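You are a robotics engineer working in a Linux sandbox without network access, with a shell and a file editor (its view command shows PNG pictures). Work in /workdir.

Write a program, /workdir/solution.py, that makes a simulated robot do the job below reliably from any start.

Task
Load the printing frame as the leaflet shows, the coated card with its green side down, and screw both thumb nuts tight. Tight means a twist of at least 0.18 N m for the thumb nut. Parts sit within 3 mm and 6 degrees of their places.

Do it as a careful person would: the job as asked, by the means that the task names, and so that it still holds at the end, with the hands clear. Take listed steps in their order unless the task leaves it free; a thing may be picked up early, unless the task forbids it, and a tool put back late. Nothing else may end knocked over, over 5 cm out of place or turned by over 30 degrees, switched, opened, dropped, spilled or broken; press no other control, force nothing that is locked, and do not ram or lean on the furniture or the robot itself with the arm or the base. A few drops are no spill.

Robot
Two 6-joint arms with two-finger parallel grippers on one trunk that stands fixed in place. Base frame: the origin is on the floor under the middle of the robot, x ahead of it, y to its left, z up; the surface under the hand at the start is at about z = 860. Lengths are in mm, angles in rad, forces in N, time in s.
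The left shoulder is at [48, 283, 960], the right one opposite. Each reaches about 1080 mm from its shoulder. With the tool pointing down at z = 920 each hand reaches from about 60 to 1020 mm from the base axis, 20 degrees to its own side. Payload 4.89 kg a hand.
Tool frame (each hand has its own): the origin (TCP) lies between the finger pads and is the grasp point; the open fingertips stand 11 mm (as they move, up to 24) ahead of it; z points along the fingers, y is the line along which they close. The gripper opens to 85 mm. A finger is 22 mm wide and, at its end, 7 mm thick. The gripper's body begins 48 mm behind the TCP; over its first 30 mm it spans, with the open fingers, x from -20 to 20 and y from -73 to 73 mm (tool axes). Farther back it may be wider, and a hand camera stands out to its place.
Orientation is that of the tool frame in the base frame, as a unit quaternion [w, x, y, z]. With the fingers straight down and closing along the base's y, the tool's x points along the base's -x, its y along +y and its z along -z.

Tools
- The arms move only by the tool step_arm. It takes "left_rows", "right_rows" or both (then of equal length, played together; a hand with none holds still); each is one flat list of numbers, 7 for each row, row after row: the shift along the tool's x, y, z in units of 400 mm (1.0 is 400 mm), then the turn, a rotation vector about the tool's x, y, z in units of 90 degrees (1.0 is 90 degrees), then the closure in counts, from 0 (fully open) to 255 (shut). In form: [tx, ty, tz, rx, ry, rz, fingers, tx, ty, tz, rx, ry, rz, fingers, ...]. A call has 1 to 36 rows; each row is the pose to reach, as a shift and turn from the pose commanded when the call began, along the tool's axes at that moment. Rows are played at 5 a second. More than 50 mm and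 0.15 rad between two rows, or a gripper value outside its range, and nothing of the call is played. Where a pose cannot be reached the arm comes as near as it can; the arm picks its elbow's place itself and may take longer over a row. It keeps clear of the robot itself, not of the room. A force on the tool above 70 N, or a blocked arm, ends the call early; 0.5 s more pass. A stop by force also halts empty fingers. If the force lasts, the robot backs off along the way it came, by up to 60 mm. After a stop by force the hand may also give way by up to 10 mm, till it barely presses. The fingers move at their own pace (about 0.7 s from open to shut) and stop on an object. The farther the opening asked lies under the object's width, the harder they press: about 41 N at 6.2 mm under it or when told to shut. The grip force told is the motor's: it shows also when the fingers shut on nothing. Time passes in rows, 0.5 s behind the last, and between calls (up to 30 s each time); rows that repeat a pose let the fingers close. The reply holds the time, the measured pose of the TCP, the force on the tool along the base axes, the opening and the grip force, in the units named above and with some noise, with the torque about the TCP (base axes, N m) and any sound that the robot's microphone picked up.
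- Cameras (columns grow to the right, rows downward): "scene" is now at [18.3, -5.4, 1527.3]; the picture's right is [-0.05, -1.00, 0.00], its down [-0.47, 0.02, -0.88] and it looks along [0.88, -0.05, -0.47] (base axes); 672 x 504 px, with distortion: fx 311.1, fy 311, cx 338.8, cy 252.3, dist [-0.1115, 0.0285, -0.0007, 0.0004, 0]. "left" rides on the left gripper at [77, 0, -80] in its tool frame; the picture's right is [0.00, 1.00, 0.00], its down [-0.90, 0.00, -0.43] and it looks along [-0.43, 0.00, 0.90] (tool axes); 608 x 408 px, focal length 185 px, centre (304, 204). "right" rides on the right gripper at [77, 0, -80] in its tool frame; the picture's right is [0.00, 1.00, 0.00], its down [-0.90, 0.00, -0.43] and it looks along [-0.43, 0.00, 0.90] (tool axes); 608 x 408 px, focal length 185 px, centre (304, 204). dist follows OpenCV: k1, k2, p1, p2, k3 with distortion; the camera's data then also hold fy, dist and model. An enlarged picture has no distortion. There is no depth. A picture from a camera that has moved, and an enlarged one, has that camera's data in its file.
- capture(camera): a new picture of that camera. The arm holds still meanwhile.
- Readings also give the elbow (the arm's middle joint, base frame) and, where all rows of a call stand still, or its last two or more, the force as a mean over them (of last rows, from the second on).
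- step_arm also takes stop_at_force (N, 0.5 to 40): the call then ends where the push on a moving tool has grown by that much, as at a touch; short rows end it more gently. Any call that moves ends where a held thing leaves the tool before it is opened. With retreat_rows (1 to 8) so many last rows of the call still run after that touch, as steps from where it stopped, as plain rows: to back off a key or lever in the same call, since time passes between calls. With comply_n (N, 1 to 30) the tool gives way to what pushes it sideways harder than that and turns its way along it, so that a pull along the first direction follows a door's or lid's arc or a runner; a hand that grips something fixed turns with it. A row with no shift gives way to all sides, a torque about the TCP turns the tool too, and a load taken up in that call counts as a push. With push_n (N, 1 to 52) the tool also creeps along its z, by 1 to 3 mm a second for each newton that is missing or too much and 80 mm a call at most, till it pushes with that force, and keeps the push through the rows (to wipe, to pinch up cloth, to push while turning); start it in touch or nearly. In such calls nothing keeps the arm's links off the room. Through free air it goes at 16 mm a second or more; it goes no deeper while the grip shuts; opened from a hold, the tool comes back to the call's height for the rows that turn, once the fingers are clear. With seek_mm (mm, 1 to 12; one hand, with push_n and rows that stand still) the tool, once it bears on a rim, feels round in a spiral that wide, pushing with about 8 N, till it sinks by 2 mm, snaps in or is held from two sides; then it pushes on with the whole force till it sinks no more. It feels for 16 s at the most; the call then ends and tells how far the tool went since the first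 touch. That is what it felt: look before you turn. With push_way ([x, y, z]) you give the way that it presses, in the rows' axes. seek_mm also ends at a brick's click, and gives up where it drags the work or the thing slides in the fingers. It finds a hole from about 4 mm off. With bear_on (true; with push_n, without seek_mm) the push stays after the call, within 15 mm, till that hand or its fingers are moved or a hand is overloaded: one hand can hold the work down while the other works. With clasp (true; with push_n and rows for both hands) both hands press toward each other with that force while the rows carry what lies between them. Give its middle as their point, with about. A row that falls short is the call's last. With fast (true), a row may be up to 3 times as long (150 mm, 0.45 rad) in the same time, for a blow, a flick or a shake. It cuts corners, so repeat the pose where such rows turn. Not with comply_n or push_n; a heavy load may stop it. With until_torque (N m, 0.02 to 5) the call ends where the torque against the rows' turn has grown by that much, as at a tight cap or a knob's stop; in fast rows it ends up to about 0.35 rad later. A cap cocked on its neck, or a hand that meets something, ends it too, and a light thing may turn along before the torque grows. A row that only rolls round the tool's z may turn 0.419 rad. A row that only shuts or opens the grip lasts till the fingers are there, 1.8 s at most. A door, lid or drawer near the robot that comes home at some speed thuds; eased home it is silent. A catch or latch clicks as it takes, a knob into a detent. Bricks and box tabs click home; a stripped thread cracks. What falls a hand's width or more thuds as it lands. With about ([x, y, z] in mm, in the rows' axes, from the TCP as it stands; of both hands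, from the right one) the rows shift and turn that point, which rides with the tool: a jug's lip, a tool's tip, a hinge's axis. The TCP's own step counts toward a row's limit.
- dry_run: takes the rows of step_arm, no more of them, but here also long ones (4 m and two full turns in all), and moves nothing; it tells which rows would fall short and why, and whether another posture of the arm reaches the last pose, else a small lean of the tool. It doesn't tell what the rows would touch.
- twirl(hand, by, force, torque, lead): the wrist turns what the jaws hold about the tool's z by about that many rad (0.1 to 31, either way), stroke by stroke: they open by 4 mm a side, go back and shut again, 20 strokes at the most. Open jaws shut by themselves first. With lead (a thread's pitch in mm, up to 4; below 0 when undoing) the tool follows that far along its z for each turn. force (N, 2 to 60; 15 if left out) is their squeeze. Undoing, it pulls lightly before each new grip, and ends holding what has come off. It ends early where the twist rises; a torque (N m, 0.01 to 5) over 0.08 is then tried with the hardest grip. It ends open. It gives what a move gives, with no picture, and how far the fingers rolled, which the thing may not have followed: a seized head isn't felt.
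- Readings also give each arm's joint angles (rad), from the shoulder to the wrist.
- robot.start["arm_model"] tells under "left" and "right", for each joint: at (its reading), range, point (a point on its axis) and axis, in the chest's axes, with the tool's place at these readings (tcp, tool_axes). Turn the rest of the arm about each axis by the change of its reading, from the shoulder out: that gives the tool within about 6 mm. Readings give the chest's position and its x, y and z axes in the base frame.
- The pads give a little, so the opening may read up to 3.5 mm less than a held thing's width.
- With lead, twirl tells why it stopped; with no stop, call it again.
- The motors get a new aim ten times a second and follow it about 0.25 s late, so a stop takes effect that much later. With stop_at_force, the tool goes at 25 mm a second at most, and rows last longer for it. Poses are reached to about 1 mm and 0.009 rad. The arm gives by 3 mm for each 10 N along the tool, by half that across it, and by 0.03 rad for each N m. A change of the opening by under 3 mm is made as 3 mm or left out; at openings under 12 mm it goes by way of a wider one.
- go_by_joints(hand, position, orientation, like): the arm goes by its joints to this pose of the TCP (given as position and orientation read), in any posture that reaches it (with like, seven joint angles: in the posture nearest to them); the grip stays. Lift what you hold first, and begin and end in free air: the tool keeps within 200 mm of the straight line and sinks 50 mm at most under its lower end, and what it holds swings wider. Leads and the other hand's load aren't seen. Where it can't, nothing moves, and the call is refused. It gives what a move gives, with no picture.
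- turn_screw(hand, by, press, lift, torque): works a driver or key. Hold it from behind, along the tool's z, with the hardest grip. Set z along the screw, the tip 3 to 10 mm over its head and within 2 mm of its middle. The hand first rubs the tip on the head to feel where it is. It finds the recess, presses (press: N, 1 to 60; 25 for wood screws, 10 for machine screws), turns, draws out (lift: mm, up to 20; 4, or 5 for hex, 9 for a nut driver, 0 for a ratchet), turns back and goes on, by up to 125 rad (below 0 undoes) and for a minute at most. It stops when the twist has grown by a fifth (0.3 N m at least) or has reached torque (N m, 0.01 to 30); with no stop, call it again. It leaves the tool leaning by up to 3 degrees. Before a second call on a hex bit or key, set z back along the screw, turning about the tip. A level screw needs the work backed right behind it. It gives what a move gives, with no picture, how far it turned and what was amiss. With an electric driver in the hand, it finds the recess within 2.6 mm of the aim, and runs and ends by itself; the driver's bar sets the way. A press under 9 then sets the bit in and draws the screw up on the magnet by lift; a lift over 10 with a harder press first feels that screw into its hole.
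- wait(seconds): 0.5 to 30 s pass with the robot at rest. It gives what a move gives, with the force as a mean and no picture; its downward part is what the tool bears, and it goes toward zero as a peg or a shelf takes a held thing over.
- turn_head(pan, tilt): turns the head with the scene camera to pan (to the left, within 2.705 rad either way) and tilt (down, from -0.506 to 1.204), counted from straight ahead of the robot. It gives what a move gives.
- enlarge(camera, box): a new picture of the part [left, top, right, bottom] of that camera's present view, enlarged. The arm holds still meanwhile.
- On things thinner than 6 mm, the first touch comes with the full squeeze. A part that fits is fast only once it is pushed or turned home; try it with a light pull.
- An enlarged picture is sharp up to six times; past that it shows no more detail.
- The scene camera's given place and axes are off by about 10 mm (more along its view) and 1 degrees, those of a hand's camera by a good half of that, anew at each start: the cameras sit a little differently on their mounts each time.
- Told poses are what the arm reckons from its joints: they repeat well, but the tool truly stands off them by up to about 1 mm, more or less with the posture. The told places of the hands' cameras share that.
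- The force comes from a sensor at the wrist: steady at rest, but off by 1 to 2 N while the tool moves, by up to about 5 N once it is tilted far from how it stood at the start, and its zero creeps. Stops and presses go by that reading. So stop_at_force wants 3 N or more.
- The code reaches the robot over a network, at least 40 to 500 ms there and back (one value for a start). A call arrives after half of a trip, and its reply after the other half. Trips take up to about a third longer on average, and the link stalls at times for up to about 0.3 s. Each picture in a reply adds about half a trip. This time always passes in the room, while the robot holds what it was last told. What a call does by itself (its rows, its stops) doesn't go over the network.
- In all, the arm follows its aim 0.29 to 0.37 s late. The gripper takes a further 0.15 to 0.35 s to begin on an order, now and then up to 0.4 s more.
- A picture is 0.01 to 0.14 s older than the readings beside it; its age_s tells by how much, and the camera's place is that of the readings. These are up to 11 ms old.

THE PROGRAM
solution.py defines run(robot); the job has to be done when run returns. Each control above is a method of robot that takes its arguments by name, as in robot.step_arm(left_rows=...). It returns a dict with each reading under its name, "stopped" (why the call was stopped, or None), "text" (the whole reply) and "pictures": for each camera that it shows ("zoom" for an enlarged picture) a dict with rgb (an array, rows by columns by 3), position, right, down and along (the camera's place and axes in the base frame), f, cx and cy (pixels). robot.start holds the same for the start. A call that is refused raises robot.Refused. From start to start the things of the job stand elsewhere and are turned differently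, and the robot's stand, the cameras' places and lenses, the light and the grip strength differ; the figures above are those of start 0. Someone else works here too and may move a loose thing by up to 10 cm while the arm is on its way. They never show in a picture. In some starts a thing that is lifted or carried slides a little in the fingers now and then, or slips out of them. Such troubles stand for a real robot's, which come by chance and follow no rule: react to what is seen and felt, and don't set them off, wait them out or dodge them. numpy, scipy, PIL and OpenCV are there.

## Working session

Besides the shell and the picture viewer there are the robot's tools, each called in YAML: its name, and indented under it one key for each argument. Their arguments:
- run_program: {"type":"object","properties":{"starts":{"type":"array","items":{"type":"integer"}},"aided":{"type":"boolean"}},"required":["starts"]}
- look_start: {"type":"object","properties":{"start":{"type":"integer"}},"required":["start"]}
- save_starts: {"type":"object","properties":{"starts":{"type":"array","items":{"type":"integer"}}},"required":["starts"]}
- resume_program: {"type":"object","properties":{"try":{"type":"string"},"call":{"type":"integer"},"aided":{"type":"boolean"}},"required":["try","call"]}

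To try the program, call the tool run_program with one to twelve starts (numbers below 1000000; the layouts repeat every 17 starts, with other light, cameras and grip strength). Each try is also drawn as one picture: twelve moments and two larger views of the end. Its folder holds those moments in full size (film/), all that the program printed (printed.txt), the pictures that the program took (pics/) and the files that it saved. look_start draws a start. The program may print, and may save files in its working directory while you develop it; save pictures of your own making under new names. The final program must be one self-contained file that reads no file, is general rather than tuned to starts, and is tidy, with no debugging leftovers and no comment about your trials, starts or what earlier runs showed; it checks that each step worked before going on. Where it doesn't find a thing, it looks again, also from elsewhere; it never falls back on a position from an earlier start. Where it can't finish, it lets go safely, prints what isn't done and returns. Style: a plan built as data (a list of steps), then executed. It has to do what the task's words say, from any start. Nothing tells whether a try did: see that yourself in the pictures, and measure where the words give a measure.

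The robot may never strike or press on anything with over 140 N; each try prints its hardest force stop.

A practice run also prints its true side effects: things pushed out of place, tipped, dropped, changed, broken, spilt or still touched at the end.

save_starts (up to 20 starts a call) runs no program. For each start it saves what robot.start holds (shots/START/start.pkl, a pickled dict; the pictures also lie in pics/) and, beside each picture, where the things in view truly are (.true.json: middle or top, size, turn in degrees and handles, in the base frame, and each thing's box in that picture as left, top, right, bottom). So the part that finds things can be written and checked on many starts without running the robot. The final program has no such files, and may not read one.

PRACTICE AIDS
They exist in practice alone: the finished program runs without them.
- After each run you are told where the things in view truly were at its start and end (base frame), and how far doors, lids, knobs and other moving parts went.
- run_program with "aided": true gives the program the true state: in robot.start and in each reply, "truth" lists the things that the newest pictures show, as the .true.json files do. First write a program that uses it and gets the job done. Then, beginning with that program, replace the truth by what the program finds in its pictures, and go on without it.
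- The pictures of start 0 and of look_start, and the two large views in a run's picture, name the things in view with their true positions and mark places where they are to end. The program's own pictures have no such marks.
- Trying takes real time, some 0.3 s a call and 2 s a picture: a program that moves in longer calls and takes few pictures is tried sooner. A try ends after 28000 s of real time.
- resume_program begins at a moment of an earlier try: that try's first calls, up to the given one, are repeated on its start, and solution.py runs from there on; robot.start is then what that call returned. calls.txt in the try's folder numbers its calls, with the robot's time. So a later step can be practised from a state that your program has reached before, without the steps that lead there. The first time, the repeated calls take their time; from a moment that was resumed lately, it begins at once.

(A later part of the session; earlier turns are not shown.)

run_program:
  starts: [1,2,3,4,7,11,105,109]
  aided: true

```text
start 1: the program ran to its end; ended at 1287 s after 572 calls; force stops 0; side effects: none; picture: runs/019_start1/film.png
truly, at the start (base frame, mm): glass pane middle [885.0, 275.0, 879.0], turned -90.0 degrees; fern negative middle [780.0, 160.0, 879.0], turned -90.0 degrees; coated card middle [780.0, 275.0, 879.0], turned -90.0 degrees; felt pad middle [780.0, -235.0, 879.0], turned -90.0 degrees; pressure back middle [780.0, -115.0, 881.0], turned -90.0 degrees; pressure bar middle [890.0, -140.0, 880.0], turned -90.0 degrees; thumb nut middle [701.0, -227.0, 868.0], turned 49.0 degrees; thumb nut middle [939.0, -154.0, 875.0], turned 165.0 degrees
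truly, at the end (base frame, mm): glass pane middle [877.0, 30.0, 873.0], turned -90.0 degrees; fern negative middle [877.0, 30.0, 876.0], turned -90.0 degrees; coated card middle [877.0, 30.0, 878.0], turned -89.0 degrees; felt pad middle [877.0, 30.0, 881.0], turned -90.0 degrees; pressure back middle [876.0, 30.0, 885.0], turned -89.0 degrees; pressure bar middle [876.0, 29.0, 890.0], turned -89.0 degrees; thumb nut middle [876.0, 86.0, 899.0], turned 42.0 degrees; thumb nut middle [878.0, -26.0, 899.0], turned -176.0 degrees; blue fern tea towel middle [611.0, -664.0, 880.0], its own corners [[495.0, -751.0, 863.0], [639.0, -709.0, 861.0], [740.0, -633.0, 874.0], [545.0, -630.0, 861.0]], 30% lying open; yellow t-shirt middle [792.0, 470.0, 892.0], its own corners (two of the hem, then the upper outer ends) [[736.0, 432.0, 861.0], [776.0, 453.0, 861.0], [872.0, 422.0, 865.0], [753.0, 561.0, 861.0]], the middle of its top edge [868.0, 517.0, 869.0], 23% lying open
truly, parts that move: painting bench top left drawer slides from 0 (shut) to 601 (open) mm: 0 at the start, 0 to 0 on the way, 0 at the end; painting bench bottom left drawer slides from 0 (shut) to 601 (open) mm: 0 at the start, 0 to 0 on the way, 0 at the end; painting bench top right drawer slides from 0 (shut) to 601 (open) mm: 0 at the start, 0 to 0 on the way, 0 at the end; painting bench bottom right drawer slides from 0 (shut) to 601 (open) mm: 0 at the start, 0 to 0 on the way, 0 at the end
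636s Setback: the right hand did not arrive: stopped in row 4 (right hand): the held thing left the tool; the comma
end 1286.8 calls 572 cpu 36

start 2: the program ran to its end; ended at 1304 s after 571 calls; force stops 0; side effects: none; picture: runs/019_start2/film.png
truly, at the start (base frame, mm): glass pane middle [885.0, 325.0, 879.0], turned -90.0 degrees; fern negative middle [780.0, 210.0, 879.0], turned -90.0 degrees; coated card middle [780.0, 325.0, 879.0], turned -90.0 degrees; felt pad middle [780.0, -185.0, 879.0], turned -90.0 degrees; pressure back middle [780.0, -65.0, 881.0], turned -90.0 degrees; pressure bar middle [890.0, -90.0, 880.0], turned -90.0 degrees; thumb nut middle [701.0, -111.0, 868.0], turned -162.0 degrees; thumb nut middle [959.0, -90.0, 868.0], turned -37.0 degrees; paint rag middle [806.0, -358.0, 861.0], its own corners [[886.0, -430.0, 861.0], [878.0, -282.0, 863.0], [731.0, -288.0, 863.0], [739.0, -435.0, 862.0]], 100% lying open; yellow t-shirt middle [792.0, 520.0, 892.0], its own corners (two of the hem, then the upper outer ends) [[736.0, 482.0, 861.0], [776.0, 503.0, 861.0], [872.0, 472.0, 865.0], [753.0, 611.0, 861.0]], the middle of its top edge [868.0, 567.0, 869.0], 23% lying open; printing frame parts board middle [830.0, 70.0, 869.0], turned -90.0 degrees
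truly, at the end (base frame, mm): glass pane middle [875.0, 81.0, 873.0], turned -90.0 degrees; fern negative middle [875.0, 81.0, 876.0], turned -90.0 degrees; coated card middle [875.0, 81.0, 878.0], turned -90.0 degrees; felt pad middle [875.0, 81.0, 881.0], turned -90.0 degrees; pressure back middle [875.0, 81.0, 885.0], turned -90.0 degrees; pressure bar middle [875.0, 81.0, 890.0], turned -90.0 degrees; thumb nut middle [874.0, 25.0, 899.0], turned -162.0 degrees; thumb nut middle [875.0, 137.0, 900.0], turned 61.0 degrees; blue fern tea towel middle [611.0, -614.0, 880.0], its own corners [[495.0, -701.0, 863.0], [639.0, -659.0, 861.0], [740.0, -583.0, 874.0], [545.0, -580.0, 861.0]], 30% lying open; yellow t-shirt middle [792.0, 520.0, 892.0], its own corners (two of the hem, then the upper outer ends) [[736.0, 482.0, 861.0], [776.0, 503.0, 861.0], [872.0, 472.0, 865.0], [753.0, 611.0, 861.0]], the middle of its top edge [868.0, 567.0, 869.0], 23% lying open
truly, parts that move: painting bench top left drawer slides from 0 (shut) to 601 (open) mm: 0 at the start, 0 to 0 on the way, 0 at the end; ultrasonic run key slides from 0 (shut) to 4 (open) mm: -0 at the start, -0 to -0 on the way, -0 at the end; painting bench top right drawer slides from 0 (shut) to 601 (open) mm: 0 at the start, 0 to 0 on the way, 0 at the end; painting bench bottom right drawer slides from 0 (shut) to 601 (open) mm: 0 at the start, 0 to 0 on the way, 0 at the end; painting bench bottom left drawer slides from 0 (shut) to 601 (open) mm: 0 at the start, 0 to 0 on the way, 0 at the end
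end 1303.8 calls 571 cpu 32

start 3: the program ran to its end; ended at 1379 s after 617 calls; force stops 0; side effects: none; picture: runs/019_start3/film.png
truly, at the start (base frame, mm): glass pane middle [835.0, 275.0, 879.0], turned -90.0 degrees; fern negative middle [730.0, 160.0, 879.0], turned -90.0 degrees; coated card middle [730.0, 275.0, 879.0], turned -90.0 degrees; felt pad middle [730.0, -235.0, 879.0], turned -90.0 degrees; pressure back middle [730.0, -115.0, 881.0], turned -90.0 degrees; pressure bar middle [840.0, -140.0, 880.0], turned -90.0 degrees; thumb nut middle [652.0, -211.0, 870.0], turned 117.0 degrees; thumb nut middle [829.0, -304.0, 867.0], turned 125.0 degrees; yellow t-shirt middle [742.0, 470.0, 892.0], its own corners (two of the hem, then the upper outer ends) [[686.0, 432.0, 861.0], [726.0, 453.0, 861.0], [822.0, 422.0, 865.0], [703.0, 561.0, 861.0]], the middle of its top edge [818.0, 517.0, 869.0], 23% lying open; paint rag middle [756.0, -408.0, 861.0], its own corners [[836.0, -480.0, 861.0], [828.0, -332.0, 863.0], [681.0, -338.0, 863.0], [689.0, -485.0, 862.0]], 100% lying open; airbrush colour cup middle [880.0, 410.0, 876.0], turned 90.0 degrees; printing frame parts board middle [780.0, 20.0, 869.0], turned -90.0 degrees
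truly, at the end (base frame, mm): glass pane middle [826.0, 30.0, 873.0], turned -90.0 degrees; fern negative middle [826.0, 29.0, 876.0], turned -90.0 degrees; coated card middle [825.0, 30.0, 878.0], turned -90.0 degrees; felt pad middle [825.0, 29.0, 881.0], turned -90.0 degrees; pressure back middle [825.0, 30.0, 886.0], turned -89.0 degrees; pressure bar middle [825.0, 30.0, 891.0], turned -90.0 degrees; thumb nut middle [825.0, 86.0, 900.0], turned -55.0 degrees; thumb nut middle [826.0, -26.0, 900.0], turned 143.0 degrees; blue fern tea towel middle [561.0, -664.0, 880.0], its own corners [[445.0, -751.0, 863.0], [589.0, -709.0, 861.0], [690.0, -633.0, 874.0], [495.0, -630.0, 861.0]], 30% lying open; yellow t-shirt middle [742.0, 470.0, 892.0], its own corners (two of the hem, then the upper outer ends) [[686.0, 432.0, 861.0], [726.0, 453.0, 861.0], [822.0, 422.0, 865.0], [703.0, 561.0, 861.0]], the middle of its top edge [818.0, 517.0, 869.0], 23% lying open; paint rag middle [756.0, -408.0, 861.0], its own corners [[836.0, -480.0, 861.0], [828.0, -332.0, 863.0], [681.0, -338.0, 863.0], [689.0, -485.0, 862.0]], 100% lying open
truly, parts that move: painting bench top left drawer slides from 0 (shut) to 601 (open) mm: 0 at the start, 0 to 0 on the way, 0 at the end; ultrasonic run key slides from 0 (shut) to 4 (open) mm: -0 at the start, -0 to -0 on the way, -0 at the end; painting bench top right drawer slides from 0 (shut) to 601 (open) mm: 0 at the start, 0 to 0 on the way, 0 at the end; painting bench bottom right drawer slides from 0 (shut) to 601 (open) mm: 0 at the start, 0 to 0 on the way, 0 at the end; painting bench bottom left drawer slides from 0 (shut) to 601 (open) mm: 0 at the start, 0 to 0 on the way, 0 at the end
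173s Setback: the left hand did not arrive: stopped in row 5 (left hand): the held thing left the tool; the command
600s Setback: the right hand did not arrive: stopped in row 10 (right hand): the held thing left the tool; the comm
end 1378.6 calls 617 cpu 34

start 4: the program ran to its end; ended at 1261 s after 556 calls; force stops 0; side effects: none; picture: runs/019_start4/film.png
truly, at the start (base frame, mm): glass pane middle [835.0, 275.0, 879.0], turned -90.0 degrees; fern negative middle [730.0, 160.0, 879.0], turned -90.0 degrees; coated card middle [730.0, 275.0, 879.0], turned -90.0 degrees; felt pad middle [730.0, -235.0, 879.0], turned -90.0 degrees; pressure back middle [730.0, -115.0, 881.0], turned -90.0 degrees; pressure bar middle [840.0, -140.0, 880.0], turned -90.0 degrees; thumb nut middle [898.0, -193.0, 875.0], turned 3.0 degrees; thumb nut middle [695.0, -30.0, 875.0], turned 2.0 degrees; printing frame parts board middle [780.0, 20.0, 869.0], turned -90.0 degrees; yellow t-shirt middle [742.0, 470.0, 892.0], its own corners (two of the hem, then the upper outer ends) [[686.0, 432.0, 861.0], [726.0, 453.0, 861.0], [822.0, 422.0, 865.0], [703.0, 561.0, 861.0]], the middle of its top edge [818.0, 517.0, 869.0], 23% lying open; printing frame middle [825.0, 30.0, 887.0], turned -90.0 degrees
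truly, at the end (base frame, mm): glass pane middle [825.0, 31.0, 873.0], turned -91.0 degrees; fern negative middle [825.0, 30.0, 876.0], turned -91.0 degrees; coated card middle [825.0, 30.0, 878.0], turned -91.0 degrees; felt pad middle [825.0, 31.0, 881.0], turned -91.0 degrees; pressure back middle [824.0, 30.0, 885.0], turned -91.0 degrees; pressure bar middle [824.0, 30.0, 890.0], turned -91.0 degrees; thumb nut middle [826.0, 86.0, 899.0], turned -10.0 degrees; thumb nut middle [824.0, -26.0, 899.0], turned 78.0 degrees; blue fern tea towel middle [561.0, -664.0, 880.0], its own corners [[445.0, -751.0, 863.0], [589.0, -709.0, 861.0], [690.0, -633.0, 874.0], [495.0, -630.0, 861.0]], 30% lying open; yellow t-shirt middle [742.0, 470.0, 892.0], its own corners (two of the hem, then the upper outer ends) [[686.0, 432.0, 861.0], [726.0, 453.0, 861.0], [822.0, 422.0, 865.0], [703.0, 561.0, 861.0]], the middle of its top edge [818.0, 517.0, 869.0], 23% lying open; paint rag middle [756.0, -408.0, 861.0], its own corners [[836.0, -480.0, 861.0], [828.0, -332.0, 863.0], [681.0, -338.0, 863.0], [689.0, -485.0, 862.0]], 100% lying open
truly, parts that move: ultrasonic run key slides from 0 (shut) to 4 (open) mm: -0 at the start, -0 to -0 on the way, -0 at the end; painting bench top left drawer slides from 0 (shut) to 601 (open) mm: 0 at the start, 0 to 0 on the way, 0 at the end; painting bench top right drawer slides from 0 (shut) to 601 (open) mm: 0 at the start, 0 to 0 on the way, 0 at the end; painting bench bottom right drawer slides from 0 (shut) to 601 (open) mm: 0 at the start, 0 to 0 on the way, 0 at the end; painting bench bottom left drawer slides from 0 (shut) to 601 (open) mm: 0 at the start, 0 to 0 on the way, 0 at the end
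end 1261.3 calls 556 cpu 29

start 7: the program ran to its end; ended at 2818 s after 1331 calls; force stops 0; side effects: none; picture: runs/019_start7/film.png
truly, at the start (base frame, mm): glass pane middle [835.0, 275.0, 879.0], turned -90.0 degrees; fern negative middle [730.0, 160.0, 879.0], turned -90.0 degrees; coated card middle [730.0, 275.0, 879.0], turned -90.0 degrees; felt pad middle [730.0, -235.0, 879.0], turned -90.0 degrees; pressure back middle [730.0, -115.0, 881.0], turned -90.0 degrees; pressure bar middle [840.0, -140.0, 880.0], turned -90.0 degrees; thumb nut middle [909.0, -57.0, 870.0], turned -106.0 degrees; thumb nut middle [914.0, -195.0, 867.0], turned 88.0 degrees; yellow t-shirt middle [742.0, 470.0, 892.0], its own corners (two of the hem, then the upper outer ends) [[686.0, 432.0, 861.0], [726.0, 453.0, 861.0], [822.0, 422.0, 865.0], [703.0, 561.0, 861.0]], the middle of its top edge [818.0, 517.0, 869.0], 23% lying open; airbrush colour cup middle [880.0, 410.0, 876.0], turned 90.0 degrees; airbrush colour cup middle [880.0, 470.0, 876.0], turned 90.0 degrees; printing frame parts board middle [780.0, 20.0, 869.0], turned -90.0 degrees; paint rag middle [756.0, -408.0, 861.0], its own corners [[836.0, -480.0, 861.0], [828.0, -332.0, 863.0], [681.0, -338.0, 863.0], [689.0, -485.0, 862.0]], 100% lying open
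truly, at the end (base frame, mm): glass pane middle [824.0, 31.0, 873.0], turned -91.0 degrees; fern negative middle [824.0, 30.0, 876.0], turned -91.0 degrees; coated card middle [825.0, 30.0, 878.0], turned 89.0 degrees; felt pad middle [825.0, 31.0, 881.0], turned -90.0 degrees; pressure back middle [824.0, 30.0, 885.0], turned -90.0 degrees; pressure bar middle [824.0, 30.0, 890.0], turned -90.0 degrees; thumb nut middle [824.0, -26.0, 899.0], turned 154.0 degrees; thumb nut middle [825.0, 86.0, 900.0], turned -176.0 degrees; blue fern tea towel middle [561.0, -664.0, 880.0], its own corners [[445.0, -751.0, 863.0], [589.0, -709.0, 861.0], [690.0, -633.0, 874.0], [495.0, -630.0, 861.0]], 30% lying open; yellow t-shirt middle [742.0, 470.0, 892.0], its own corners (two of the hem, then the upper outer ends) [[686.0, 432.0, 861.0], [726.0, 453.0, 861.0], [822.0, 422.0, 865.0], [703.0, 561.0, 861.0]], the middle of its top edge [818.0, 517.0, 869.0], 23% lying open; paint rag middle [756.0, -408.0, 861.0], its own corners [[836.0, -480.0, 861.0], [828.0, -332.0, 863.0], [681.0, -338.0, 863.0], [689.0, -485.0, 862.0]], 100% lying open
truly, parts that move: painting bench top left drawer slides from 0 (shut) to 601 (open) mm: 0 at the start, 0 to 0 on the way, 0 at the end; ultrasonic run key slides from 0 (shut) to 4 (open) mm: -0 at the start, -0 to -0 on the way, -0 at the end; painting bench top right drawer slides from 0 (shut) to 601 (open) mm: 0 at the start, 0 to 0 on the way, 0 at the end; painting bench bottom right drawer slides from 0 (shut) to 601 (open) mm: 0 at the start, 0 to 0 on the way, 0 at the end; painting bench bottom left drawer slides from 0 (shut) to 601 (open) mm: 0 at the start, 0 to 0 on the way, 0 at the end
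540s Setback: the pressure back is still not in its place.
714s Setback: the pressure back is still not in its place.
893s Setback: the pressure back is still not in its place.
1229s Setback: the first nut cannot be made out.
1389s Setback: the first nut cannot be made out.
1535s Setback: the first nut cannot be made out.
1684s Setback: the first nut cannot be made out.
1831s Setback: the first nut cannot be made out.
1978s Setback: the first nut cannot be made out.
2074s Setback: the outline of the frame does not fit.
end 2817.5 calls 1331 cpu 117

start 11: the program ran to its end; ended at 1711 s after 709 calls; force stops 0; side effects: none; picture: runs/019_start11/film.png
truly, at the start (base frame, mm): glass pane middle [885.0, 225.0, 879.0], turned -90.0 degrees; fern negative middle [780.0, 110.0, 879.0], turned -90.0 degrees; coated card middle [780.0, 225.0, 879.0], turned -90.0 degrees; felt pad middle [780.0, -285.0, 879.0], turned -90.0 degrees; pressure back middle [780.0, -165.0, 881.0], turned -90.0 degrees; pressure bar middle [890.0, -190.0, 880.0], turned -90.0 degrees; thumb nut middle [703.0, -271.0, 871.0], turned 112.0 degrees; thumb nut middle [717.0, -360.0, 873.0], turned -1.0 degrees
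truly, at the end (base frame, mm): glass pane middle [875.0, -20.0, 873.0], turned -90.0 degrees; fern negative middle [876.0, -20.0, 876.0], turned -91.0 degrees; coated card middle [876.0, -20.0, 878.0], turned -91.0 degrees; felt pad middle [876.0, -20.0, 881.0], turned -90.0 degrees; pressure back middle [875.0, -20.0, 885.0], turned -90.0 degrees; pressure bar middle [875.0, -20.0, 890.0], turned -90.0 degrees; thumb nut middle [876.0, 36.0, 899.0], turned 106.0 degrees; thumb nut middle [875.0, -76.0, 899.0], turned -143.0 degrees; yellow t-shirt middle [792.0, 420.0, 892.0], its own corners (two of the hem, then the upper outer ends) [[736.0, 382.0, 861.0], [776.0, 403.0, 861.0], [872.0, 372.0, 865.0], [753.0, 511.0, 861.0]], the middle of its top edge [868.0, 467.0, 869.0], 23% lying open; blue fern tea towel middle [611.0, -714.0, 880.0], its own corners [[495.0, -801.0, 863.0], [639.0, -759.0, 861.0], [740.0, -683.0, 874.0], [545.0, -680.0, 861.0]], 30% lying open
truly, parts that move: painting bench top left drawer slides from 0 (shut) to 601 (open) mm: 0 at the start, 0 to 0 on the way, 0 at the end; ultrasonic run key slides from 0 (shut) to 4 (open) mm: -0 at the start, -0 to -0 on the way, -0 at the end; painting bench bottom left drawer slides from 0 (shut) to 601 (open) mm: 0 at the start, 0 to 0 on the way, 0 at the end; painting bench top right drawer slides from 0 (shut) to 601 (open) mm: 0 at the start, 0 to 0 on the way, 0 at the end; painting bench bottom right drawer slides from 0 (shut) to 601 (open) mm: 0 at the start, 0 to 0 on the way, 0 at the end
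344s Setback: the felt pad is still not in its place.
end 1711.0 calls 709 cpu 45

start 105: the program ran to its end; ended at 282 s after 151 calls; force stops 0; side effects: none; picture: runs/019_start105/film.png
truly, at the start (base frame, mm): glass pane middle [835.0, 275.0, 879.0], turned -90.0 degrees; fern negative middle [730.0, 160.0, 879.0], turned -90.0 degrees; coated card middle [730.0, 275.0, 879.0], turned -90.0 degrees; felt pad middle [730.0, -235.0, 879.0], turned -90.0 degrees; pressure back middle [730.0, -115.0, 881.0], turned -90.0 degrees; pressure bar middle [840.0, -140.0, 880.0], turned -90.0 degrees; thumb nut middle [652.0, -211.0, 870.0], turned 117.0 degrees; thumb nut middle [829.0, -304.0, 867.0], turned 125.0 degrees; printing frame parts board middle [780.0, 20.0, 869.0], turned -90.0 degrees; yellow t-shirt middle [742.0, 470.0, 892.0], its own corners (two of the hem, then the upper outer ends) [[686.0, 432.0, 861.0], [726.0, 453.0, 861.0], [822.0, 422.0, 865.0], [703.0, 561.0, 861.0]], the middle of its top edge [818.0, 517.0, 869.0], 23% lying open; paint rag middle [756.0, -408.0, 861.0], its own corners [[836.0, -480.0, 861.0], [828.0, -332.0, 863.0], [681.0, -338.0, 863.0], [689.0, -485.0, 862.0]], 100% lying open; printing frame middle [825.0, 30.0, 888.0], turned -90.0 degrees
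truly, at the end (base frame, mm): glass pane middle [825.0, 29.0, 873.0], turned -90.0 degrees; fern negative middle [825.0, 29.0, 876.0], turned -90.0 degrees; coated card middle [652.0, 131.0, 868.0], turned -91.0 degrees; felt pad middle [730.0, -235.0, 879.0], turned -90.0 degrees; pressure back middle [730.0, -115.0, 881.0], turned -90.0 degrees; pressure bar middle [840.0, -140.0, 880.0], turned -90.0 degrees; thumb nut middle [652.0, -211.0, 870.0], turned 118.0 degrees; thumb nut middle [829.0, -304.0, 867.0], turned 125.0 degrees; blue fern tea towel middle [561.0, -664.0, 880.0], its own corners [[445.0, -751.0, 863.0], [589.0, -709.0, 861.0], [690.0, -633.0, 874.0], [495.0, -630.0, 861.0]], 30% lying open; yellow t-shirt middle [742.0, 470.0, 892.0], its own corners (two of the hem, then the upper outer ends) [[686.0, 432.0, 861.0], [726.0, 453.0, 861.0], [822.0, 422.0, 865.0], [703.0, 561.0, 861.0]], the middle of its top edge [818.0, 517.0, 869.0], 23% lying open; paint rag middle [756.0, -408.0, 861.0], its own corners [[836.0, -480.0, 861.0], [828.0, -332.0, 863.0], [681.0, -338.0, 863.0], [689.0, -485.0, 862.0]], 100% lying open
truly, parts that move: ultrasonic run key slides from 0 (shut) to 4 (open) mm: -0 at the start, -0 to -0 on the way, -0 at the end; painting bench top left drawer slides from 0 (shut) to 601 (open) mm: 0 at the start, 0 to 0 on the way, 0 at the end; painting bench bottom left drawer slides from 0 (shut) to 601 (open) mm: 0 at the start, 0 to 0 on the way, 0 at the end; painting bench top right drawer slides from 0 (shut) to 601 (open) mm: 0 at the start, 0 to 0 on the way, 0 at the end; painting bench bottom right drawer slides from 0 (shut) to 601 (open) mm: 0 at the start, 0 to 0 on the way, 0 at the end
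167s Setback: the left hand did not arrive: stopped in row 10 (left hand): the held thing left the tool; the comman
206s Setback: the left hand did not arrive: stopped in row 3 (left hand): the held thing left the tool; the command
216s Setback: there is no room to grip the coated card.
224s Setback: there is no room to grip the coated card.
231s Setback: there is no room to grip the coated card.
238s Setback: there is no room to grip the coated card.
246s Setback: there is no room to grip the coated card.
275s Setback: the left hand did not arrive: stopped in row 3 (left hand): the held thing left the tool; the command
282s Not done: lay in the coated card, green side down; lay in the felt pad; lay in the pressure back; put the pres
end 282.3 calls 151 cpu 36

start 109: the program ran to its end; ended at 6214 s after 2461 calls; force stops 0; side effects: none; picture: runs/019_start109/film.png
truly, at the start (base frame, mm): glass pane middle [835.0, 275.0, 879.0], turned -90.0 degrees; fern negative middle [730.0, 160.0, 879.0], turned -90.0 degrees; coated card middle [730.0, 275.0, 879.0], turned -90.0 degrees; felt pad middle [730.0, -235.0, 879.0], turned -90.0 degrees; pressure back middle [730.0, -115.0, 881.0], turned -90.0 degrees; pressure bar middle [840.0, -140.0, 880.0], turned -90.0 degrees; thumb nut middle [909.0, -57.0, 870.0], turned -106.0 degrees; thumb nut middle [914.0, -195.0, 867.0], turned 88.0 degrees; yellow t-shirt middle [742.0, 470.0, 892.0], its own corners (two of the hem, then the upper outer ends) [[686.0, 432.0, 861.0], [726.0, 453.0, 861.0], [822.0, 422.0, 865.0], [703.0, 561.0, 861.0]], the middle of its top edge [818.0, 517.0, 869.0], 23% lying open
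truly, at the end (base frame, mm): glass pane middle [827.0, 31.0, 873.0], turned -90.0 degrees; fern negative middle [827.0, 30.0, 876.0], turned -91.0 degrees; coated card middle [826.0, 31.0, 878.0], turned -91.0 degrees; felt pad middle [827.0, 30.0, 881.0], turned -91.0 degrees; pressure back middle [827.0, 30.0, 885.0], turned -91.0 degrees; pressure bar middle [828.0, 30.0, 890.0], turned -91.0 degrees; thumb nut middle [826.0, -26.0, 899.0], turned -180.0 degrees; thumb nut middle [827.0, 86.0, 900.0], turned -176.0 degrees; blue fern tea towel middle [561.0, -664.0, 880.0], its own corners [[445.0, -751.0, 863.0], [589.0, -709.0, 861.0], [690.0, -633.0, 874.0], [495.0, -630.0, 861.0]], 30% lying open; yellow t-shirt middle [742.0, 470.0, 892.0], its own corners (two of the hem, then the upper outer ends) [[686.0, 432.0, 861.0], [726.0, 453.0, 861.0], [822.0, 422.0, 865.0], [703.0, 561.0, 861.0]], the middle of its top edge [818.0, 517.0, 869.0], 23% lying open; paint rag middle [756.0, -408.0, 861.0], its own corners [[836.0, -480.0, 861.0], [828.0, -332.0, 863.0], [681.0, -338.0, 863.0], [689.0, -485.0, 862.0]], 100% lying open
truly, parts that move: painting bench top left drawer slides from 0 (shut) to 601 (open) mm: 0 at the start, 0 to 0 on the way, 0 at the end; ultrasonic run key slides from 0 (shut) to 4 (open) mm: -0 at the start, -0 to -0 on the way, -0 at the end; painting bench top right drawer slides from 0 (shut) to 601 (open) mm: 0 at the start, 0 to 0 on the way, 0 at the end; painting bench bottom right drawer slides from 0 (shut) to 601 (open) mm: 0 at the start, 0 to 0 on the way, 0 at the end; painting bench bottom left drawer slides from 0 (shut) to 601 (open) mm: 0 at the start, 0 to 0 on the way, 0 at the end
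389s Setback: the pressure back is still not in its place.
533s Setback: the pressure back is still not in its place.
1808s Setback: the nuts do not get tight.
2410s Setback: the nuts do not get tight.
3031s Setback: the nuts do not get tight.
3702s Setback: the nuts do not get tight.
4302s Setback: the nuts do not get tight.
4917s Setback: the nuts do not get tight.
5549s Setback: the nuts do not get tight.
6206s Setback: the nuts do not get tight.
6214s Not done: tighten both nuts; take the hands clear.
end 6213.6 calls 2461 cpu 61
```

```bash
cd /workdir; for d in runs/019*; do echo $d $(stat -c '%y' $d/log.pkl | cut -c9-19); done; grep -n "==\|inspect\|twist.*0.2[18]" runs/019_start109/dev.txt | cut -c1-170 | sed -n '8,62p'
```

```text
runs/019_start1 28 22:35:35
runs/019_start105 28 22:01:12
runs/019_start109 29 01:05:23
runs/019_start11 28 22:54:19
runs/019_start2 28 22:39:14
runs/019_start3 28 22:37:20
runs/019_start4 28 22:35:48
runs/019_start7 28 23:17:29
228: 536.0 #359 == lay in the pressure back
266: 632.9 #427 == put the pressure bar over the studs
284: 674.4 #452 == set the first nut on a stud
301: 720.6 #480 == run the first nut down
303: 724.9 #483   inspect right first nut lean 0 clear 5.79 [827.  -26.1 906.8] yaw 0.1 tilt 0.0 | err [ 1.   0.9 -2. ] yaw 1 tilt 0 0.3
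320: 870.3 #544   inspect right first nut lean 0 clear 1.37 [827.6 -25.  901.2] yaw 0.2 tilt 0.0 | err [ 1.6  1.  -3.5] yaw -55 tilt 0 0.38
322: 870.3 #544 == set the second nut on a stud
339: 922.3 #576 == run the second nut down
341: 931.6 #580   inspect left second nut lean 0 clear 6.61 [828.2  84.3 909.3] yaw 0.0 tilt 0.0 | err [ 1.2 -0.7  0.6] yaw -3 tilt 0 0.32
359:1081.3 #645   inspect left second nut lean 0 clear 2.82 [827.6  85.7 905.4] yaw 0.2 tilt 0.1 | err [ 1.6 -1.3  1.7] yaw -9 tilt 0 0.41
366:1123.6 #665   inspect left second nut lean 0 clear 0.82 [827.7  84.5 903.6] yaw 0.4 tilt 0.0 | err [ 1.7 -1.5  0.9] yaw -54 tilt 0 0.41
368:1123.6 #665 == tighten both nuts
370:1146.0 #671   twist r first nut 0.28 inf [ 0.1 -0.3]2 [ 0.2 -0.4]2 [ 0.2 -0.3]3 [-0.3 -0.5]-1
372:1163.8 #677   twist l second nut 0.28 29 [-1.1 -0.1]3 [-1.   1.1]3 [-0.8  0. ]-7 [-0.9  0.3]3
374:1186.0 #683   twist r first nut 0.28 inf [-0.2 -0.9]0 [-0.6 -0.8]1 [-2.8  0.9]5 [-0.5 -0.4]3
376:1209.1 #690   twist l second nut 0.28 inf [-1.3 -0.5]3 [-1.  -0.4]5 [-0.6 -0.2]6 [-1.3 -0.1]3
378:1233.6 #698   twist r first nut 0.28 inf [ 0.4 -0.8]1 [ 0.1 -0.9]1 [ 0.2 -0.9]4 [ 0.1 -0.7]1
380:1256.7 #705   twist l second nut 0.28 111 [-0.3 -0.1]3 [-0.5 -0.4]3 [-1.3  0.2]1 [-1.2 -0.2]3
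382:1279.0 #711   twist r first nut 0.28 inf [-0.2 -0.5]2 [ 0.  -0.6]2 [-1.3  1.7]5 [-0.1 -0.6]4
384:1296.1 #717   twist l second nut 0.28 23 [-1.5  0. ]4 [-1.3 -0.3]3 [-1.7  0.4]-1 [-1.  -0.2]2
386:1321.1 #724   twist r first nut 0.28 inf [-0.2 -0.7]4 [-0.1  0.9]1 [-0.2 -0.8]4 [-0.5 -0.5]1
388:1339.7 #731   twist l second nut 0.28 21 [-0.5  0.2]3 [-0.3 -0.2]4 [-1.4  0.3]-1 [-0.9  0.1]2
390:1362.7 #738   twist r first nut 0.28 inf [ 0.3 -0.6]2 [ 0.4 -0.5]1 [ 0.1 -0.5]7 [ 0.1 -1. ]3
392:1385.3 #745   twist l second nut 0.28 83 [-1.1 -0.4]3 [-0.5  0.4]1 [-0.3  0.6]-2 [-0.6  0.4]2
394:1409.8 #753   twist r first nut 0.28 inf [ 0.2 -0.6]2 [ 0.3 -0.6]2 [-0.6 -1. ]14 [ 0.1 -0.7]-1
396:1429.4 #759   twist l second nut 0.28 52 [-0.6 -0.1]4 [-0.8  0.1]3 [-1.3 -0.5]-4 [-0.9 -0.7]2
398:1449.7 #765   twist r first nut 0.28 62 [ 0.  -0.8]2 [ 0.3 -0.6]1 [ 0.4 -0.5]-13 [ 0.5 -0.3]0
400:1466.7 #771   twist l second nut 0.28 22 [-0.8 -0.1]2 [-1.5  0.1]2 [-0.6 -0.2]1 [-0.6  0. ]2
402:1482.2 #777   twist r first nut 0.28 5 [ 0.3 -0.1]1 [ 0.7 -0.3]2 [ 0.3 -0.2]5 [ 0.  -0.3]3
404:1500.7 #784   twist l second nut 0.28 21 [-0.3  0.6]3 [-0.2  0.4]3 [-0.8  0.1]-2 [-0.7  0.6]2
406:1516.2 #790   twist r first nut 0.28 4 [ 0.  -0.6]3 [ 0.6 -0.5]1 [0.5 0. ]-5 [ 0.1 -0.2]2
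408:1535.8 #796   twist l second nut 0.28 53 [-1.  0.]3 [-1.  -0.3]3 [-0.1  0.2]-3 [-1.   0.2]2
410:1551.5 #802   twist r first nut 0.28 5 [ 0.1 -0.1]3 [-0.1 -0.3]1 [ 0.4 -0.3]-1 [ 0.4 -0.4]1
412:1576.9 #809   twist l second nut 0.28 113 [-1.5  0.3]2 [-1.8 -0.1]3 [-1.  -0.2]-5 [-0.8 -0.3]2
414:1592.8 #815   twist r first nut 0.28 5 [ 0.5 -0.4]2 [ 0.8 -0.5]2 [ 0.9 -0.1]-5 [ 0.4 -0.1]1
416:1610.9 #822   twist l second nut 0.28 21 [-0.8 -0.3]2 [-1.6  0.3]-1 [-1.1 -0.5]0 [-0.9 -0.4]3
418:1626.5 #828   twist r first nut 0.21 4 [ 0.6 -0.7]2 [ 0.7 -0.8]3 [ 0.7 -0.3]-11 [0.6 0.1]2
420:1643.8 #834   twist l second nut 0.21 19 [-0.4 -0.2]1 [-0.4 -0.3]2 [-1.2  0.1]-6 [-1.4  0.1]1
422:1659.4 #840   twist r first nut 0.21 4 [ 0.4 -0.2]1 [ 0.3 -0.1]1 [ 0.9 -0.3]-11 [ 0.3 -0.2]2
424:1676.6 #846   twist l second nut 0.21 19 [-1.3  0.4]1 [-1.   0.4]0 [-0.8 -0.1]-5 [-0.8  0.1]2
426:1692.2 #852   twist r first nut 0.21 5 [ 0.8 -0.2]3 [ 1.  -0.2]2 [0.6 0.1]-8 [ 0.4 -0.4]2
428:1709.1 #858   twist l second nut 0.21 19 [-0.2 -0.1]1 [-0.1  0.1]1 [-1.7  0.3]-5 [-1.5 -0.1]1
430:1724.6 #864   twist r first nut 0.21 4 [ 0.3 -0.9]-1 [ 0.5 -0.7]-7 [ 1.  -0.2]-9 [ 0.9 -0.1]1
432:1741.7 #870   twist l second nut 0.21 20 [-1.1  0. ]2 [-0.8  0.5]3 [-1.8 -0.1]-5 [-1.5 -0.3]1
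434:1757.3 #876   twist r first nut 0.21 4 [ 0.3 -0.1]1 [ 0.6 -0.2]-5 [1.5 0.1]-9 [ 0.3 -0.3]2
436:1775.0 #882   twist l second nut 0.21 19 [-1.1 -0.3]2 [-2.4  0.1]2 [-1.4 -0.3]-5 [-1.2 -0.5]0
438:1790.7 #888   twist r first nut 0.21 5 [ 0.  -0.2]2 [0.5 0.6]-5 [ 0.9 -0.4]-10 [ 0.6 -0.5]1
440:1807.6 #894   twist l second nut 0.21 20 [-0.7  0.1]2 [-0.9 -0.4]2 [-0.5 -0.1]-3 [-0.6  0.2]2
442:1810.5 #896 == tighten both nuts
444:1826.2 #902   twist r first nut 0.28 6 [ 0.7 -0.5]1 [ 0.1 -0.1]-5 [0.3 0.3]-8 [ 0.4 -0.2]1
446:1843.2 #908   twist l second nut 0.28 21 [-0.8 -0.1]1 [-0.3 -0.4]0 [-1.6  0.1]-3 [-1.1  0.3]2
448:1859.0 #914   twist r first nut 0.28 7 [ 0.2 -0.5]1 [ 0.5 -0.6]-8 [ 0.  -0.5]-3 [ 0.5 -0.2]2
450:1876.1 #920   twist l second nut 0.28 23 [-1.   0.3]3 [-1.   0.3]3 [-1.3  0.3]-4 [-1.   0.3]1
452:1892.2 #926   twist r first nut 0.28 8 [ 0.5 -0.6]0 [ 0.7 -0.5]-7 [ 0.6 -0.4]-5 [ 0.4 -0.7]-1
454:1909.6 #932   twist l second nut 0.28 21 [-0.8  0.2]1 [-0.7 -0.7]2 [-1.3 -0.2]1 [-1.1  0. ]1
```

```bash
cd /workdir; awk '/== lay in the pressure back/{f=1} f' runs/019_start7/dev.txt | grep -v "goal\|feel False" | cut -c1-170 | sed -n '1,26p'; echo; awk '/== lay in the felt/{f=1} f' runs/019_start11/dev.txt | grep -v "goal\|feel False" | cut -c1-170 | sed -n '1,22p'
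```

```text
 376.9 #198 == lay in the pressure back
 381.0 #200   r sees pressure back [ 728.8 -114.4  881.3] yaw -0.0 tilt 0.2 | err [-1.2  0.6  0.3] yaw 0 tilt 0 [1.0, 1.0]
 381.0 #200 grip right off [ 0.  -6.  -1.5] toolz [ -0.  -0. -10.] cam [ -0. -10.   0.] (0.4s)
 389.7 #203   r sees pressure back [ 728.8 -113.9  881.7] yaw -0.2 tilt 0.4 | err [-1.2  1.1  0.7] yaw 0 tilt 0 [1.0, 1.0]
 397.5 #207   grasped 56.0 19.0 short by [-0.4  0.   0.2]
 400.6 #209   r sees pressure back [823.5  30.6 923.6] yaw -0.3 tilt 0.4 | err [-1.5  0.6  1.6] yaw 0 tilt 0 [0.97, 0.96]
 400.6 #210   r sees frame [824.3  30.1 887.4] yaw -0.2 tilt 0.0 | err [-0.7  0.1  0.4] yaw 0 tilt 0 [0.64]
 405.0 #212   r sees pressure back [729.4 161.8 922.7] yaw -0.2 tilt 0.2 | err [-1.6  0.8  0.7] yaw 0 tilt 1 [0.98, 0.98]
 407.6 #214   r sees pressure back [728.7 161.2 889.6] yaw -0.2 tilt 0.2 | err [-1.3  1.2  0.6] yaw 0 tilt 1 [0.97, 0.97]
 426.0 #222   l sees pressure back [729.3 161.6 880.8] yaw -0.3 tilt 0.4 | err [-0.7  0.6 -0.2] yaw 0 tilt 0 [0.92, 0.92]
 426.0 #222 grip left off [ 0.  -6.  -1.5] toolz [ -0.   -0.1 -10. ] cam [ 0.1 10.  -0.1] (0.5s)
 434.8 #225   l sees pressure back [729.4 161.5 880.6] yaw -0.3 tilt 0.2 | err [-0.6  0.5 -0.4] yaw 0 tilt 0 [1.0, 1.0]
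 442.8 #229   grasped 56.0 19.2 short by [ 0.  -0.5 -0.4]
 444.9 #231   l sees pressure back [728.6 161.4 923.1] yaw -0.5 tilt 0.4 | err [-0.4  0.4  0.1] yaw 0 tilt 1 [1.0, 1.0]
 447.5 #233   l sees pressure back [728.2 161.4 890.1] yaw -0.5 tilt 0.1 | err [-0.8  0.4  0.1] yaw 0 tilt 0 [0.75, 0.99]
 465.9 #242   l sees pressure back [728.8 161.5 880.6] yaw -0.4 tilt 0.4 | err [-0.2  0.5 -0.4] yaw 0 tilt 0 [0.96, 0.96]
 465.9 #242 grip left off [ 0.  -6.  -1.5] toolz [ -0.1  -0.1 -10. ] cam [ 0.1 10.  -0.1] (0.5s)
 474.7 #245   l sees pressure back [729.  161.7 880.6] yaw -0.4 tilt 0.3 | err [ 0.   0.7 -0.4] yaw 0 tilt 0 [1.0, 1.0]
 482.7 #249   grasped 56.0 19.0 short by [ 0.4  0.1 -0.5]
 484.8 #251   l sees pressure back [727.5 161.5 923.5] yaw -0.6 tilt 0.1 | err [-0.5  0.5 -0.5] yaw 0 tilt 1 [0.98, 0.99]
 487.4 #253   l sees pressure back [728.5 161.6 889.6] yaw -0.2 tilt 0.3 | err [-0.5  0.6 -0.4] yaw 0 tilt 1 [0.75, 1.0]
 507.3 #263   l sees pressure back [728.7 161.3 880.6] yaw -0.2 tilt 0.2 | err [-0.3  0.3 -0.4] yaw 0 tilt 0 [0.84, 0.84, 0.84, 0.84, 0.84, 0.84, 0.84]
 507.3 #263 grip left off [ 0.  -6.  -1.5] toolz [ -0.  -0. -10.] cam [ 0. 10. -0.] (0.5s)
 516.4 #266   l sees pressure back [728.7 161.4 880.8] yaw -0.2 tilt 0.2 | err [-0.3  0.4 -0.2] yaw 0 tilt 0 [1.0, 1.0]
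 525.0 #270   grasped 56.0 18.9 short by [-0.3 -0.3 -0.4]
 527.1 #272   l sees pressure back [728.2 161.6 923.2] yaw -1.5 tilt 0.5 | err [-0.8  0.6 -0.8] yaw -1 tilt 1 [0.99, 1.0]

 223.4 #124 == lay in the felt pad
 228.0 #126   r sees felt pad [ 781.1 -285.2  879.3] yaw 0.3 tilt 0.1 | err [ 1.1 -0.2  0.3] yaw 0 tilt 0 [1.0, 1.0]
 228.0 #126 grip right off [ 0.   0.  -1.9] toolz [ 0.   2.1 -9.8] cam [-0.   9.8  2.1] (0.7s)
 231.1 #128   r sees felt pad [ 781.1 -284.7  879.3] yaw 0.3 tilt 0.1 | err [1.1 0.3 0.3] yaw 0 tilt 0 [1.0, 1.0]
 238.5 #132   grasped 56.1 7.0 short by [-0.1 -0.7 -0.4]
 243.0 #134   r sees felt pad [779.1 109.9 927.2] yaw 0.7 tilt 0.5 | err [ 1.1 -0.1  0.2] yaw 0 tilt 1 [0.99, 0.99]
 245.3 #136   r sees felt pad [779.4 109.2 884.8] yaw 1.2 tilt 0.2 | err [ 1.4  0.2 -0.2] yaw 1 tilt 1 [0.99, 0.99]
 248.9 #138   feel True left [ 0.2 -0.6  3.3] F [-0.2  0.5  0.8]
 255.9 #143   r sees felt pad [779.4 108.7 879.3] yaw 0.7 tilt 0.2 | err [ 1.4 -0.3  0.3] yaw 0 tilt 0 [1.0, 1.0]
 255.9 #143 grip right off [ 0.   0.  -1.9] toolz [ 0.   2.1 -9.8] cam [-0.1  9.8  2.1] (0.9s)
 259.1 #145   r sees felt pad [779.3 108.6 879.2] yaw 0.7 tilt 0.2 | err [ 1.3 -0.4  0.2] yaw 0 tilt 0 [1.0, 1.0]
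 266.2 #149   grasped 56.1 7.4 short by [ 0.2  0.5 -0.3]
 269.1 #151   r sees felt pad [878.1 -19.7 925.1] yaw 1.2 tilt 0.8 | err [1.1 0.3 0.1] yaw 1 tilt 2 [0.94, 0.94]
 269.1 #152   r sees frame [876.4 -20.4 885. ] yaw 0.6 tilt 0.0 | err [ 1.4 -0.4 -2. ] yaw 0 tilt 0 [0.81]
 272.9 #154   r sees felt pad [780.  109.9 926. ] yaw 0.8 tilt 0.3 | err [ 1.  -0.1 -0. ] yaw 1 tilt 2 [0.93, 0.93]
 275.2 #156   r sees felt pad [779.2 109.7 886.2] yaw 0.2 tilt 0.4 | err [1.2 0.7 0.2] yaw 0 tilt 2 [0.94, 0.94]
 282.7 #161   feel True left [-0.2 -0.1  2.8] F [-0.1 -0.5  0.3]
 289.3 #166   r sees felt pad [779.2 108.8 879.3] yaw 0.8 tilt 0.2 | err [ 1.2 -0.2  0.3] yaw 1 tilt 0 [1.0, 0.99]
 289.3 #166 grip right off [ 0.   0.  -1.9] toolz [-0.   2.1 -9.8] cam [-0.1  9.8  2.1] (0.8s)
 292.5 #168   r sees felt pad [779.3 109.1 879.2] yaw 0.8 tilt 0.1 | err [1.3 0.1 0.2] yaw 1 tilt 0 [1.0, 1.0]
 300.1 #172   grasped 56.1 7.0 short by [-0.2  0.3 -0.7]
 304.7 #174   r sees felt pad [ 783.1 -286.5  924.3] yaw 0.9 tilt 0.2 | err [ 1.1  0.5 -0.7] yaw 1 tilt 1 [0.99, 0.99]
```

```bash
cd /workdir; awk '/== lay in the coated/{f=1} f' runs/019_start105/dev.txt | grep -v "feel False\|best_grip FAILED" | cut -c1-175 | sed -n '1,44p'; echo; awk '/== set the first nut/{f=1} f' runs/019_start7/dev.txt | grep -v "feel False\|FAILED" | cut -c1-175 | sed -n '1,26p'
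```

```text
 145.1 #88 == lay in the coated card, green side down
 148.9 #90   l sees coated card [730.8 275.2 879.2] yaw 0.3 tilt 179.9 | err [0.8 0.2 0.2] yaw 0 tilt 0 [1.0, 1.0]
 148.9 #90 grip left off [ -0.  -30.    0.9] toolz [-0.   4.1 -9.1] cam [-0.1  9.1  4.1] (0.9s)
 157.5 #93   l sees coated card [730.6 274.9 879.2] yaw 0.3 tilt 179.8 | err [ 0.6 -0.1  0.2] yaw 0 tilt 0 [1.0, 1.0]
 164.6 #97   grasped 56.0 20.8 short by [-0.2 -0.2  0. ]
 164.6 #97   goal other hand [575.3   0.  950.3] 117 hold [27.9  0.  31.4]
 167.3 #98    stopped: stopped in row 10 (left hand): the held thing left the tool; the commanded pose is now the
 167.3 #98 >> Setback: the left hand did not arrive: stopped in row 10 (left hand): the held thing left the tool; the commanded pose is now the measured one.
 170.4 #100 == lay in the coated card, green side down
 178.0 #103   measure FAILED the outline of the coated card does not fit
 178.0 #103 >> Looking again: the outline of the coated card does not fit.
 178.0 #103 search coated card
 180.7 #106   l sees coated card [651.9 131.1 866.8] yaw -1.3 tilt 167.6 | err [ 0.9  0.1 -1.2] yaw -1 tilt 12 [0.79, 0.78, 0.9]
 186.4 #108   l sees coated card [651.4 130.9 867.7] yaw -1.5 tilt 168.5 | err [ 0.4 -0.1 -0.3] yaw -1 tilt 12 [1.0, 1.0]
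 186.4 #108 grip left off [-0.  0.  3.] toolz [ 2.  -0.1 -9.8] cam [ 0.3 10.  -0. ] (2.2s)
 193.2 #110   l sees coated card [651.6 130.6 867.3] yaw -1.3 tilt 168.2 | err [ 0.6 -0.4 -0.7] yaw -1 tilt 12 [0.97, 0.98]
 197.6 #112   feel True left [ 0.3 -0.2  3.2] F [-0.3 -0.3  1. ]
 204.7 #114   grasped 53.6 3.3 short by [ 0.1 -0.   4.5]
 204.7 #114   goal rest [729.3 160.6 878.8] 0 hold [ 0.   0.  21.3]
 205.8 #115    stopped: stopped in row 3 (left hand): the held thing left the tool; the commanded pose is now the 
 205.8 #115 >> Setback: the left hand did not arrive: stopped in row 3 (left hand): the held thing left the tool; the commanded pose is now the measured one.
 208.8 #117 == lay in the coated card, green side down
 216.5 #120   l sees coated card [651.8 131.1 867. ] yaw -0.8 tilt 167.4 | err [ 0.8  0.1 -1. ] yaw -1 tilt 12 [0.78, 0.78, 0.96]
 216.5 #120 >> Setback: there is no room to grip the coated card.
 221.9 #122 == lay in the coated card, green side down
 223.7 #124   l sees coated card [651.9 131.  867.4] yaw -0.7 tilt 167.3 | err [ 0.9 -0.  -0.6] yaw -1 tilt 12 [0.84, 1.0]
 223.7 #124 >> Setback: there is no room to grip the coated card.
 229.2 #126 == lay in the coated card, green side down
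 231.1 #128   l sees coated card [652.  131.1 867.5] yaw -0.8 tilt 167.3 | err [ 1.   0.1 -0.5] yaw -1 tilt 12 [0.8, 0.99]
 231.1 #128 >> Setback: there is no room to grip the coated card.
 236.4 #130 == lay in the coated card, green side down
 238.3 #132   l sees coated card [651.9 131.1 867.3] yaw -0.8 tilt 167.5 | err [ 0.9  0.1 -0.7] yaw -1 tilt 12 [0.82, 1.0]
 238.3 #132 >> Setback: there is no room to grip the coated card.
 243.7 #134 == lay in the coated card, green side down
 245.5 #136   l sees coated card [652.  131.1 867.2] yaw -0.8 tilt 167.5 | err [ 1.   0.1 -0.8] yaw -1 tilt 12 [0.8, 1.0]
 245.5 #136 >> Setback: there is no room to grip the coated card.
 250.9 #138 == lay in the coated card, green side down
 252.7 #140   l sees coated card [651.8 131.  867.7] yaw -0.7 tilt 167.5 | err [ 0.8  0.  -0.3] yaw -1 tilt 12 [0.84, 1.0]
 252.7 #140 grip left off [-0.  0.  3.] toolz [ 2.2 -0.  -9.8] cam [ 0.1 10.   0. ] (2.2s)
 262.4 #143   l sees coated card [651.8 130.8 867.5] yaw -0.9 tilt 167.9 | err [ 0.8 -0.2 -0.5] yaw -1 tilt 12 [0.93, 0.97]
 267.0 #145   feel True left [-0.3  0.3  2.8] F [-0.3 -0.4  1.1]
 274.1 #147   grasped 54.0 3.7 short by [ 0.8 -0.1  4.1]
 274.1 #147   goal rest [729.3 160.6 878.8] 0 hold [-0.   0.  20.8]
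 275.3 #148    stopped: stopped in row 3 (left hand): the held thing left the tool; the commanded pose is now the 

1099.3 #560 == set the first nut on a stud
1111.8 #564 >> Looking again: a nut is not where it was.
1111.8 #564 search first nut
1114.5 #569   recognise first nut False 0.9
1122.2 #573   recognise first nut [680.2 417.9 869.7] yaw -0.0 tilt 1.4 | err [-228.8  475.    -3. ] yaw -16 tilt 45 0.5
1144.3 #582 >> Looking again: it is unclear how the first nut lies.
1144.3 #582 search first nut
1147.3 #586   recognise first nut False 0.84
1154.2 #590   recognise first nut [675.4 422.9 869.7] yaw -0.0 tilt 0.5 | err [-233.6  479.9   -3. ] yaw -16 tilt 45 0.46
1178.4 #599 >> Looking again: it is unclear how the first nut lies.
1178.4 #599 search first nut
1183.8 #603   recognise first nut False 0.94
1190.7 #607   recognise first nut [675.7 423.4 869.7] yaw -0.0 tilt 0.5 | err [-233.4  480.4   -3.1] yaw -16 tilt 45 0.47
1213.5 #616 >> Looking again: it is unclear how the first nut lies.
1213.5 #616 search first nut
1222.2 #621   recognise first nut False 0.84
1229.1 #625   recognise first nut [672.5 423.7 869.7] yaw -0.0 tilt 1.2 | err [-236.5  480.7   -3. ] yaw -16 tilt 45 0.47
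1229.1 #625 >> Setback: the first nut cannot be made out.
1234.8 #627 == set the first nut on a stud
1256.7 #636 >> Looking again: it is unclear how the first nut lies.
1256.7 #636 search first nut
1261.9 #640   recognise first nut False 0.84
1268.8 #645   recognise first nut False 0.87
1276.2 #649   recognise first nut False 0.71
1283.0 #652   recognise first nut [742.3 402.7 869.8] yaw -0.0 tilt 1.3 | err [-166.8  459.8   -3. ] yaw -16 tilt 45 0.49
1304.2 #661 >> Looking again: it is unclear how the first nut lies.
```

```bash
cd /workdir; for s in 1 3; do grep -B4 -A7 "stopped: " runs/019_start$s/dev.txt | grep -v "feel False\|FAILED\|Setback"| cut -c1-160; done; for s in 1 2 3 4 7 11 109; do echo "-- $s"; grep ">> Looking" runs/019_start$s/dev.txt | sed 's/.*again: //' | sort | uniq -c; done
```

```text
 625.8 #336   r sees second nut [ 701.5 -228.   871. ] yaw -2.4 tilt 5.9 | err [ 0.8 -1.   0.3] yaw -41 tilt 7 [0.14]
 634.2 #340   grasped 25.6 18.2 short by [-0.1 -0.1 -0.1]
 634.2 #340   goal seat [876.9  85.3 908.2] 0 hold [-0.1  0.  18.5]
 635.9 #341    stopped: stopped in row 4 (right hand): the held thing left the tool; the commanded pose is now the
 639.3 #343 == set the second nut on a stud
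 646.3 #346 >> Looking again: a nut is not where it was.
 646.3 #346 search second nut
 648.7 #349   recognise second nut [ 705.  -232.4  869.4] yaw -2.0 tilt 4.1 | err [ 1.2 -2.4 -1.4] yaw -37 tilt 8 0.15
 163.5 #91   l sees coated card [730.5 274.6 880. ] yaw -0.3 tilt 179.7 | err [ 0.5 -0.4  1. ] yaw 0 tilt 0 [1.0, 1.0]
 171.1 #95   grasped 55.9 18.9 short by [0.5 0.3 0.3]
 171.1 #95   goal other hand [575.    0.  950.8] 117 hold [27.5  0.  31.4]
 172.8 #96    stopped: stopped in row 5 (left hand): the held thing left the tool; the commanded pose is now the 
 175.7 #98 == lay in the coated card, green side down
 183.3 #101 >> Looking again: the coated card is not where it was.
 183.3 #101 search coated card
 185.8 #104   l sees coated card [725.8 266.  880. ] yaw 0.7 tilt 179.6 | err [ 0.8 -1.   1. ] yaw 1 tilt 0 [0.87]
 191.9 #106   l sees coated card [724.  266.2 880.5] yaw 0.9 tilt 178.3 | err [-1.  -0.8  1.5] yaw 1 tilt 0 [0.81, 0.82, 0.82, 0.81, 0.81, 0.82, 0.82]
--
 589.1 #309   r sees second nut [ 648.1 -211.2  872.9] yaw -3.0 tilt 49.4 | err [-1.8 -0.3  1.1] yaw 29 tilt 48 [0.15]
 597.5 #313   grasped 25.2 18.9 short by [ 0.4 -0.1 -0.3]
 597.5 #313   goal seat [825.2  86.  908.2] -76 hold [ 0.2  0.  18. ]
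 600.1 #314    stopped: stopped in row 10 (right hand): the held thing left the tool; the commanded pose is now th
 603.1 #316 == set the second nut on a stud
 608.4 #319 >> Looking again: a nut is not where it was.
 608.4 #319 search second nut
-- 1
      1 a nut is not where it was.
-- 2
-- 3
      1 a nut is not where it was.
      1 the coated card is not where it was.
-- 4
-- 7
      1 a nut is not where it was.
      3 a nut is too much hidden.
     24 it is unclear how the first nut lies.
-- 11
      1 a nut is not where it was.
      1 the first nut does not lie as it did.
-- 109
```

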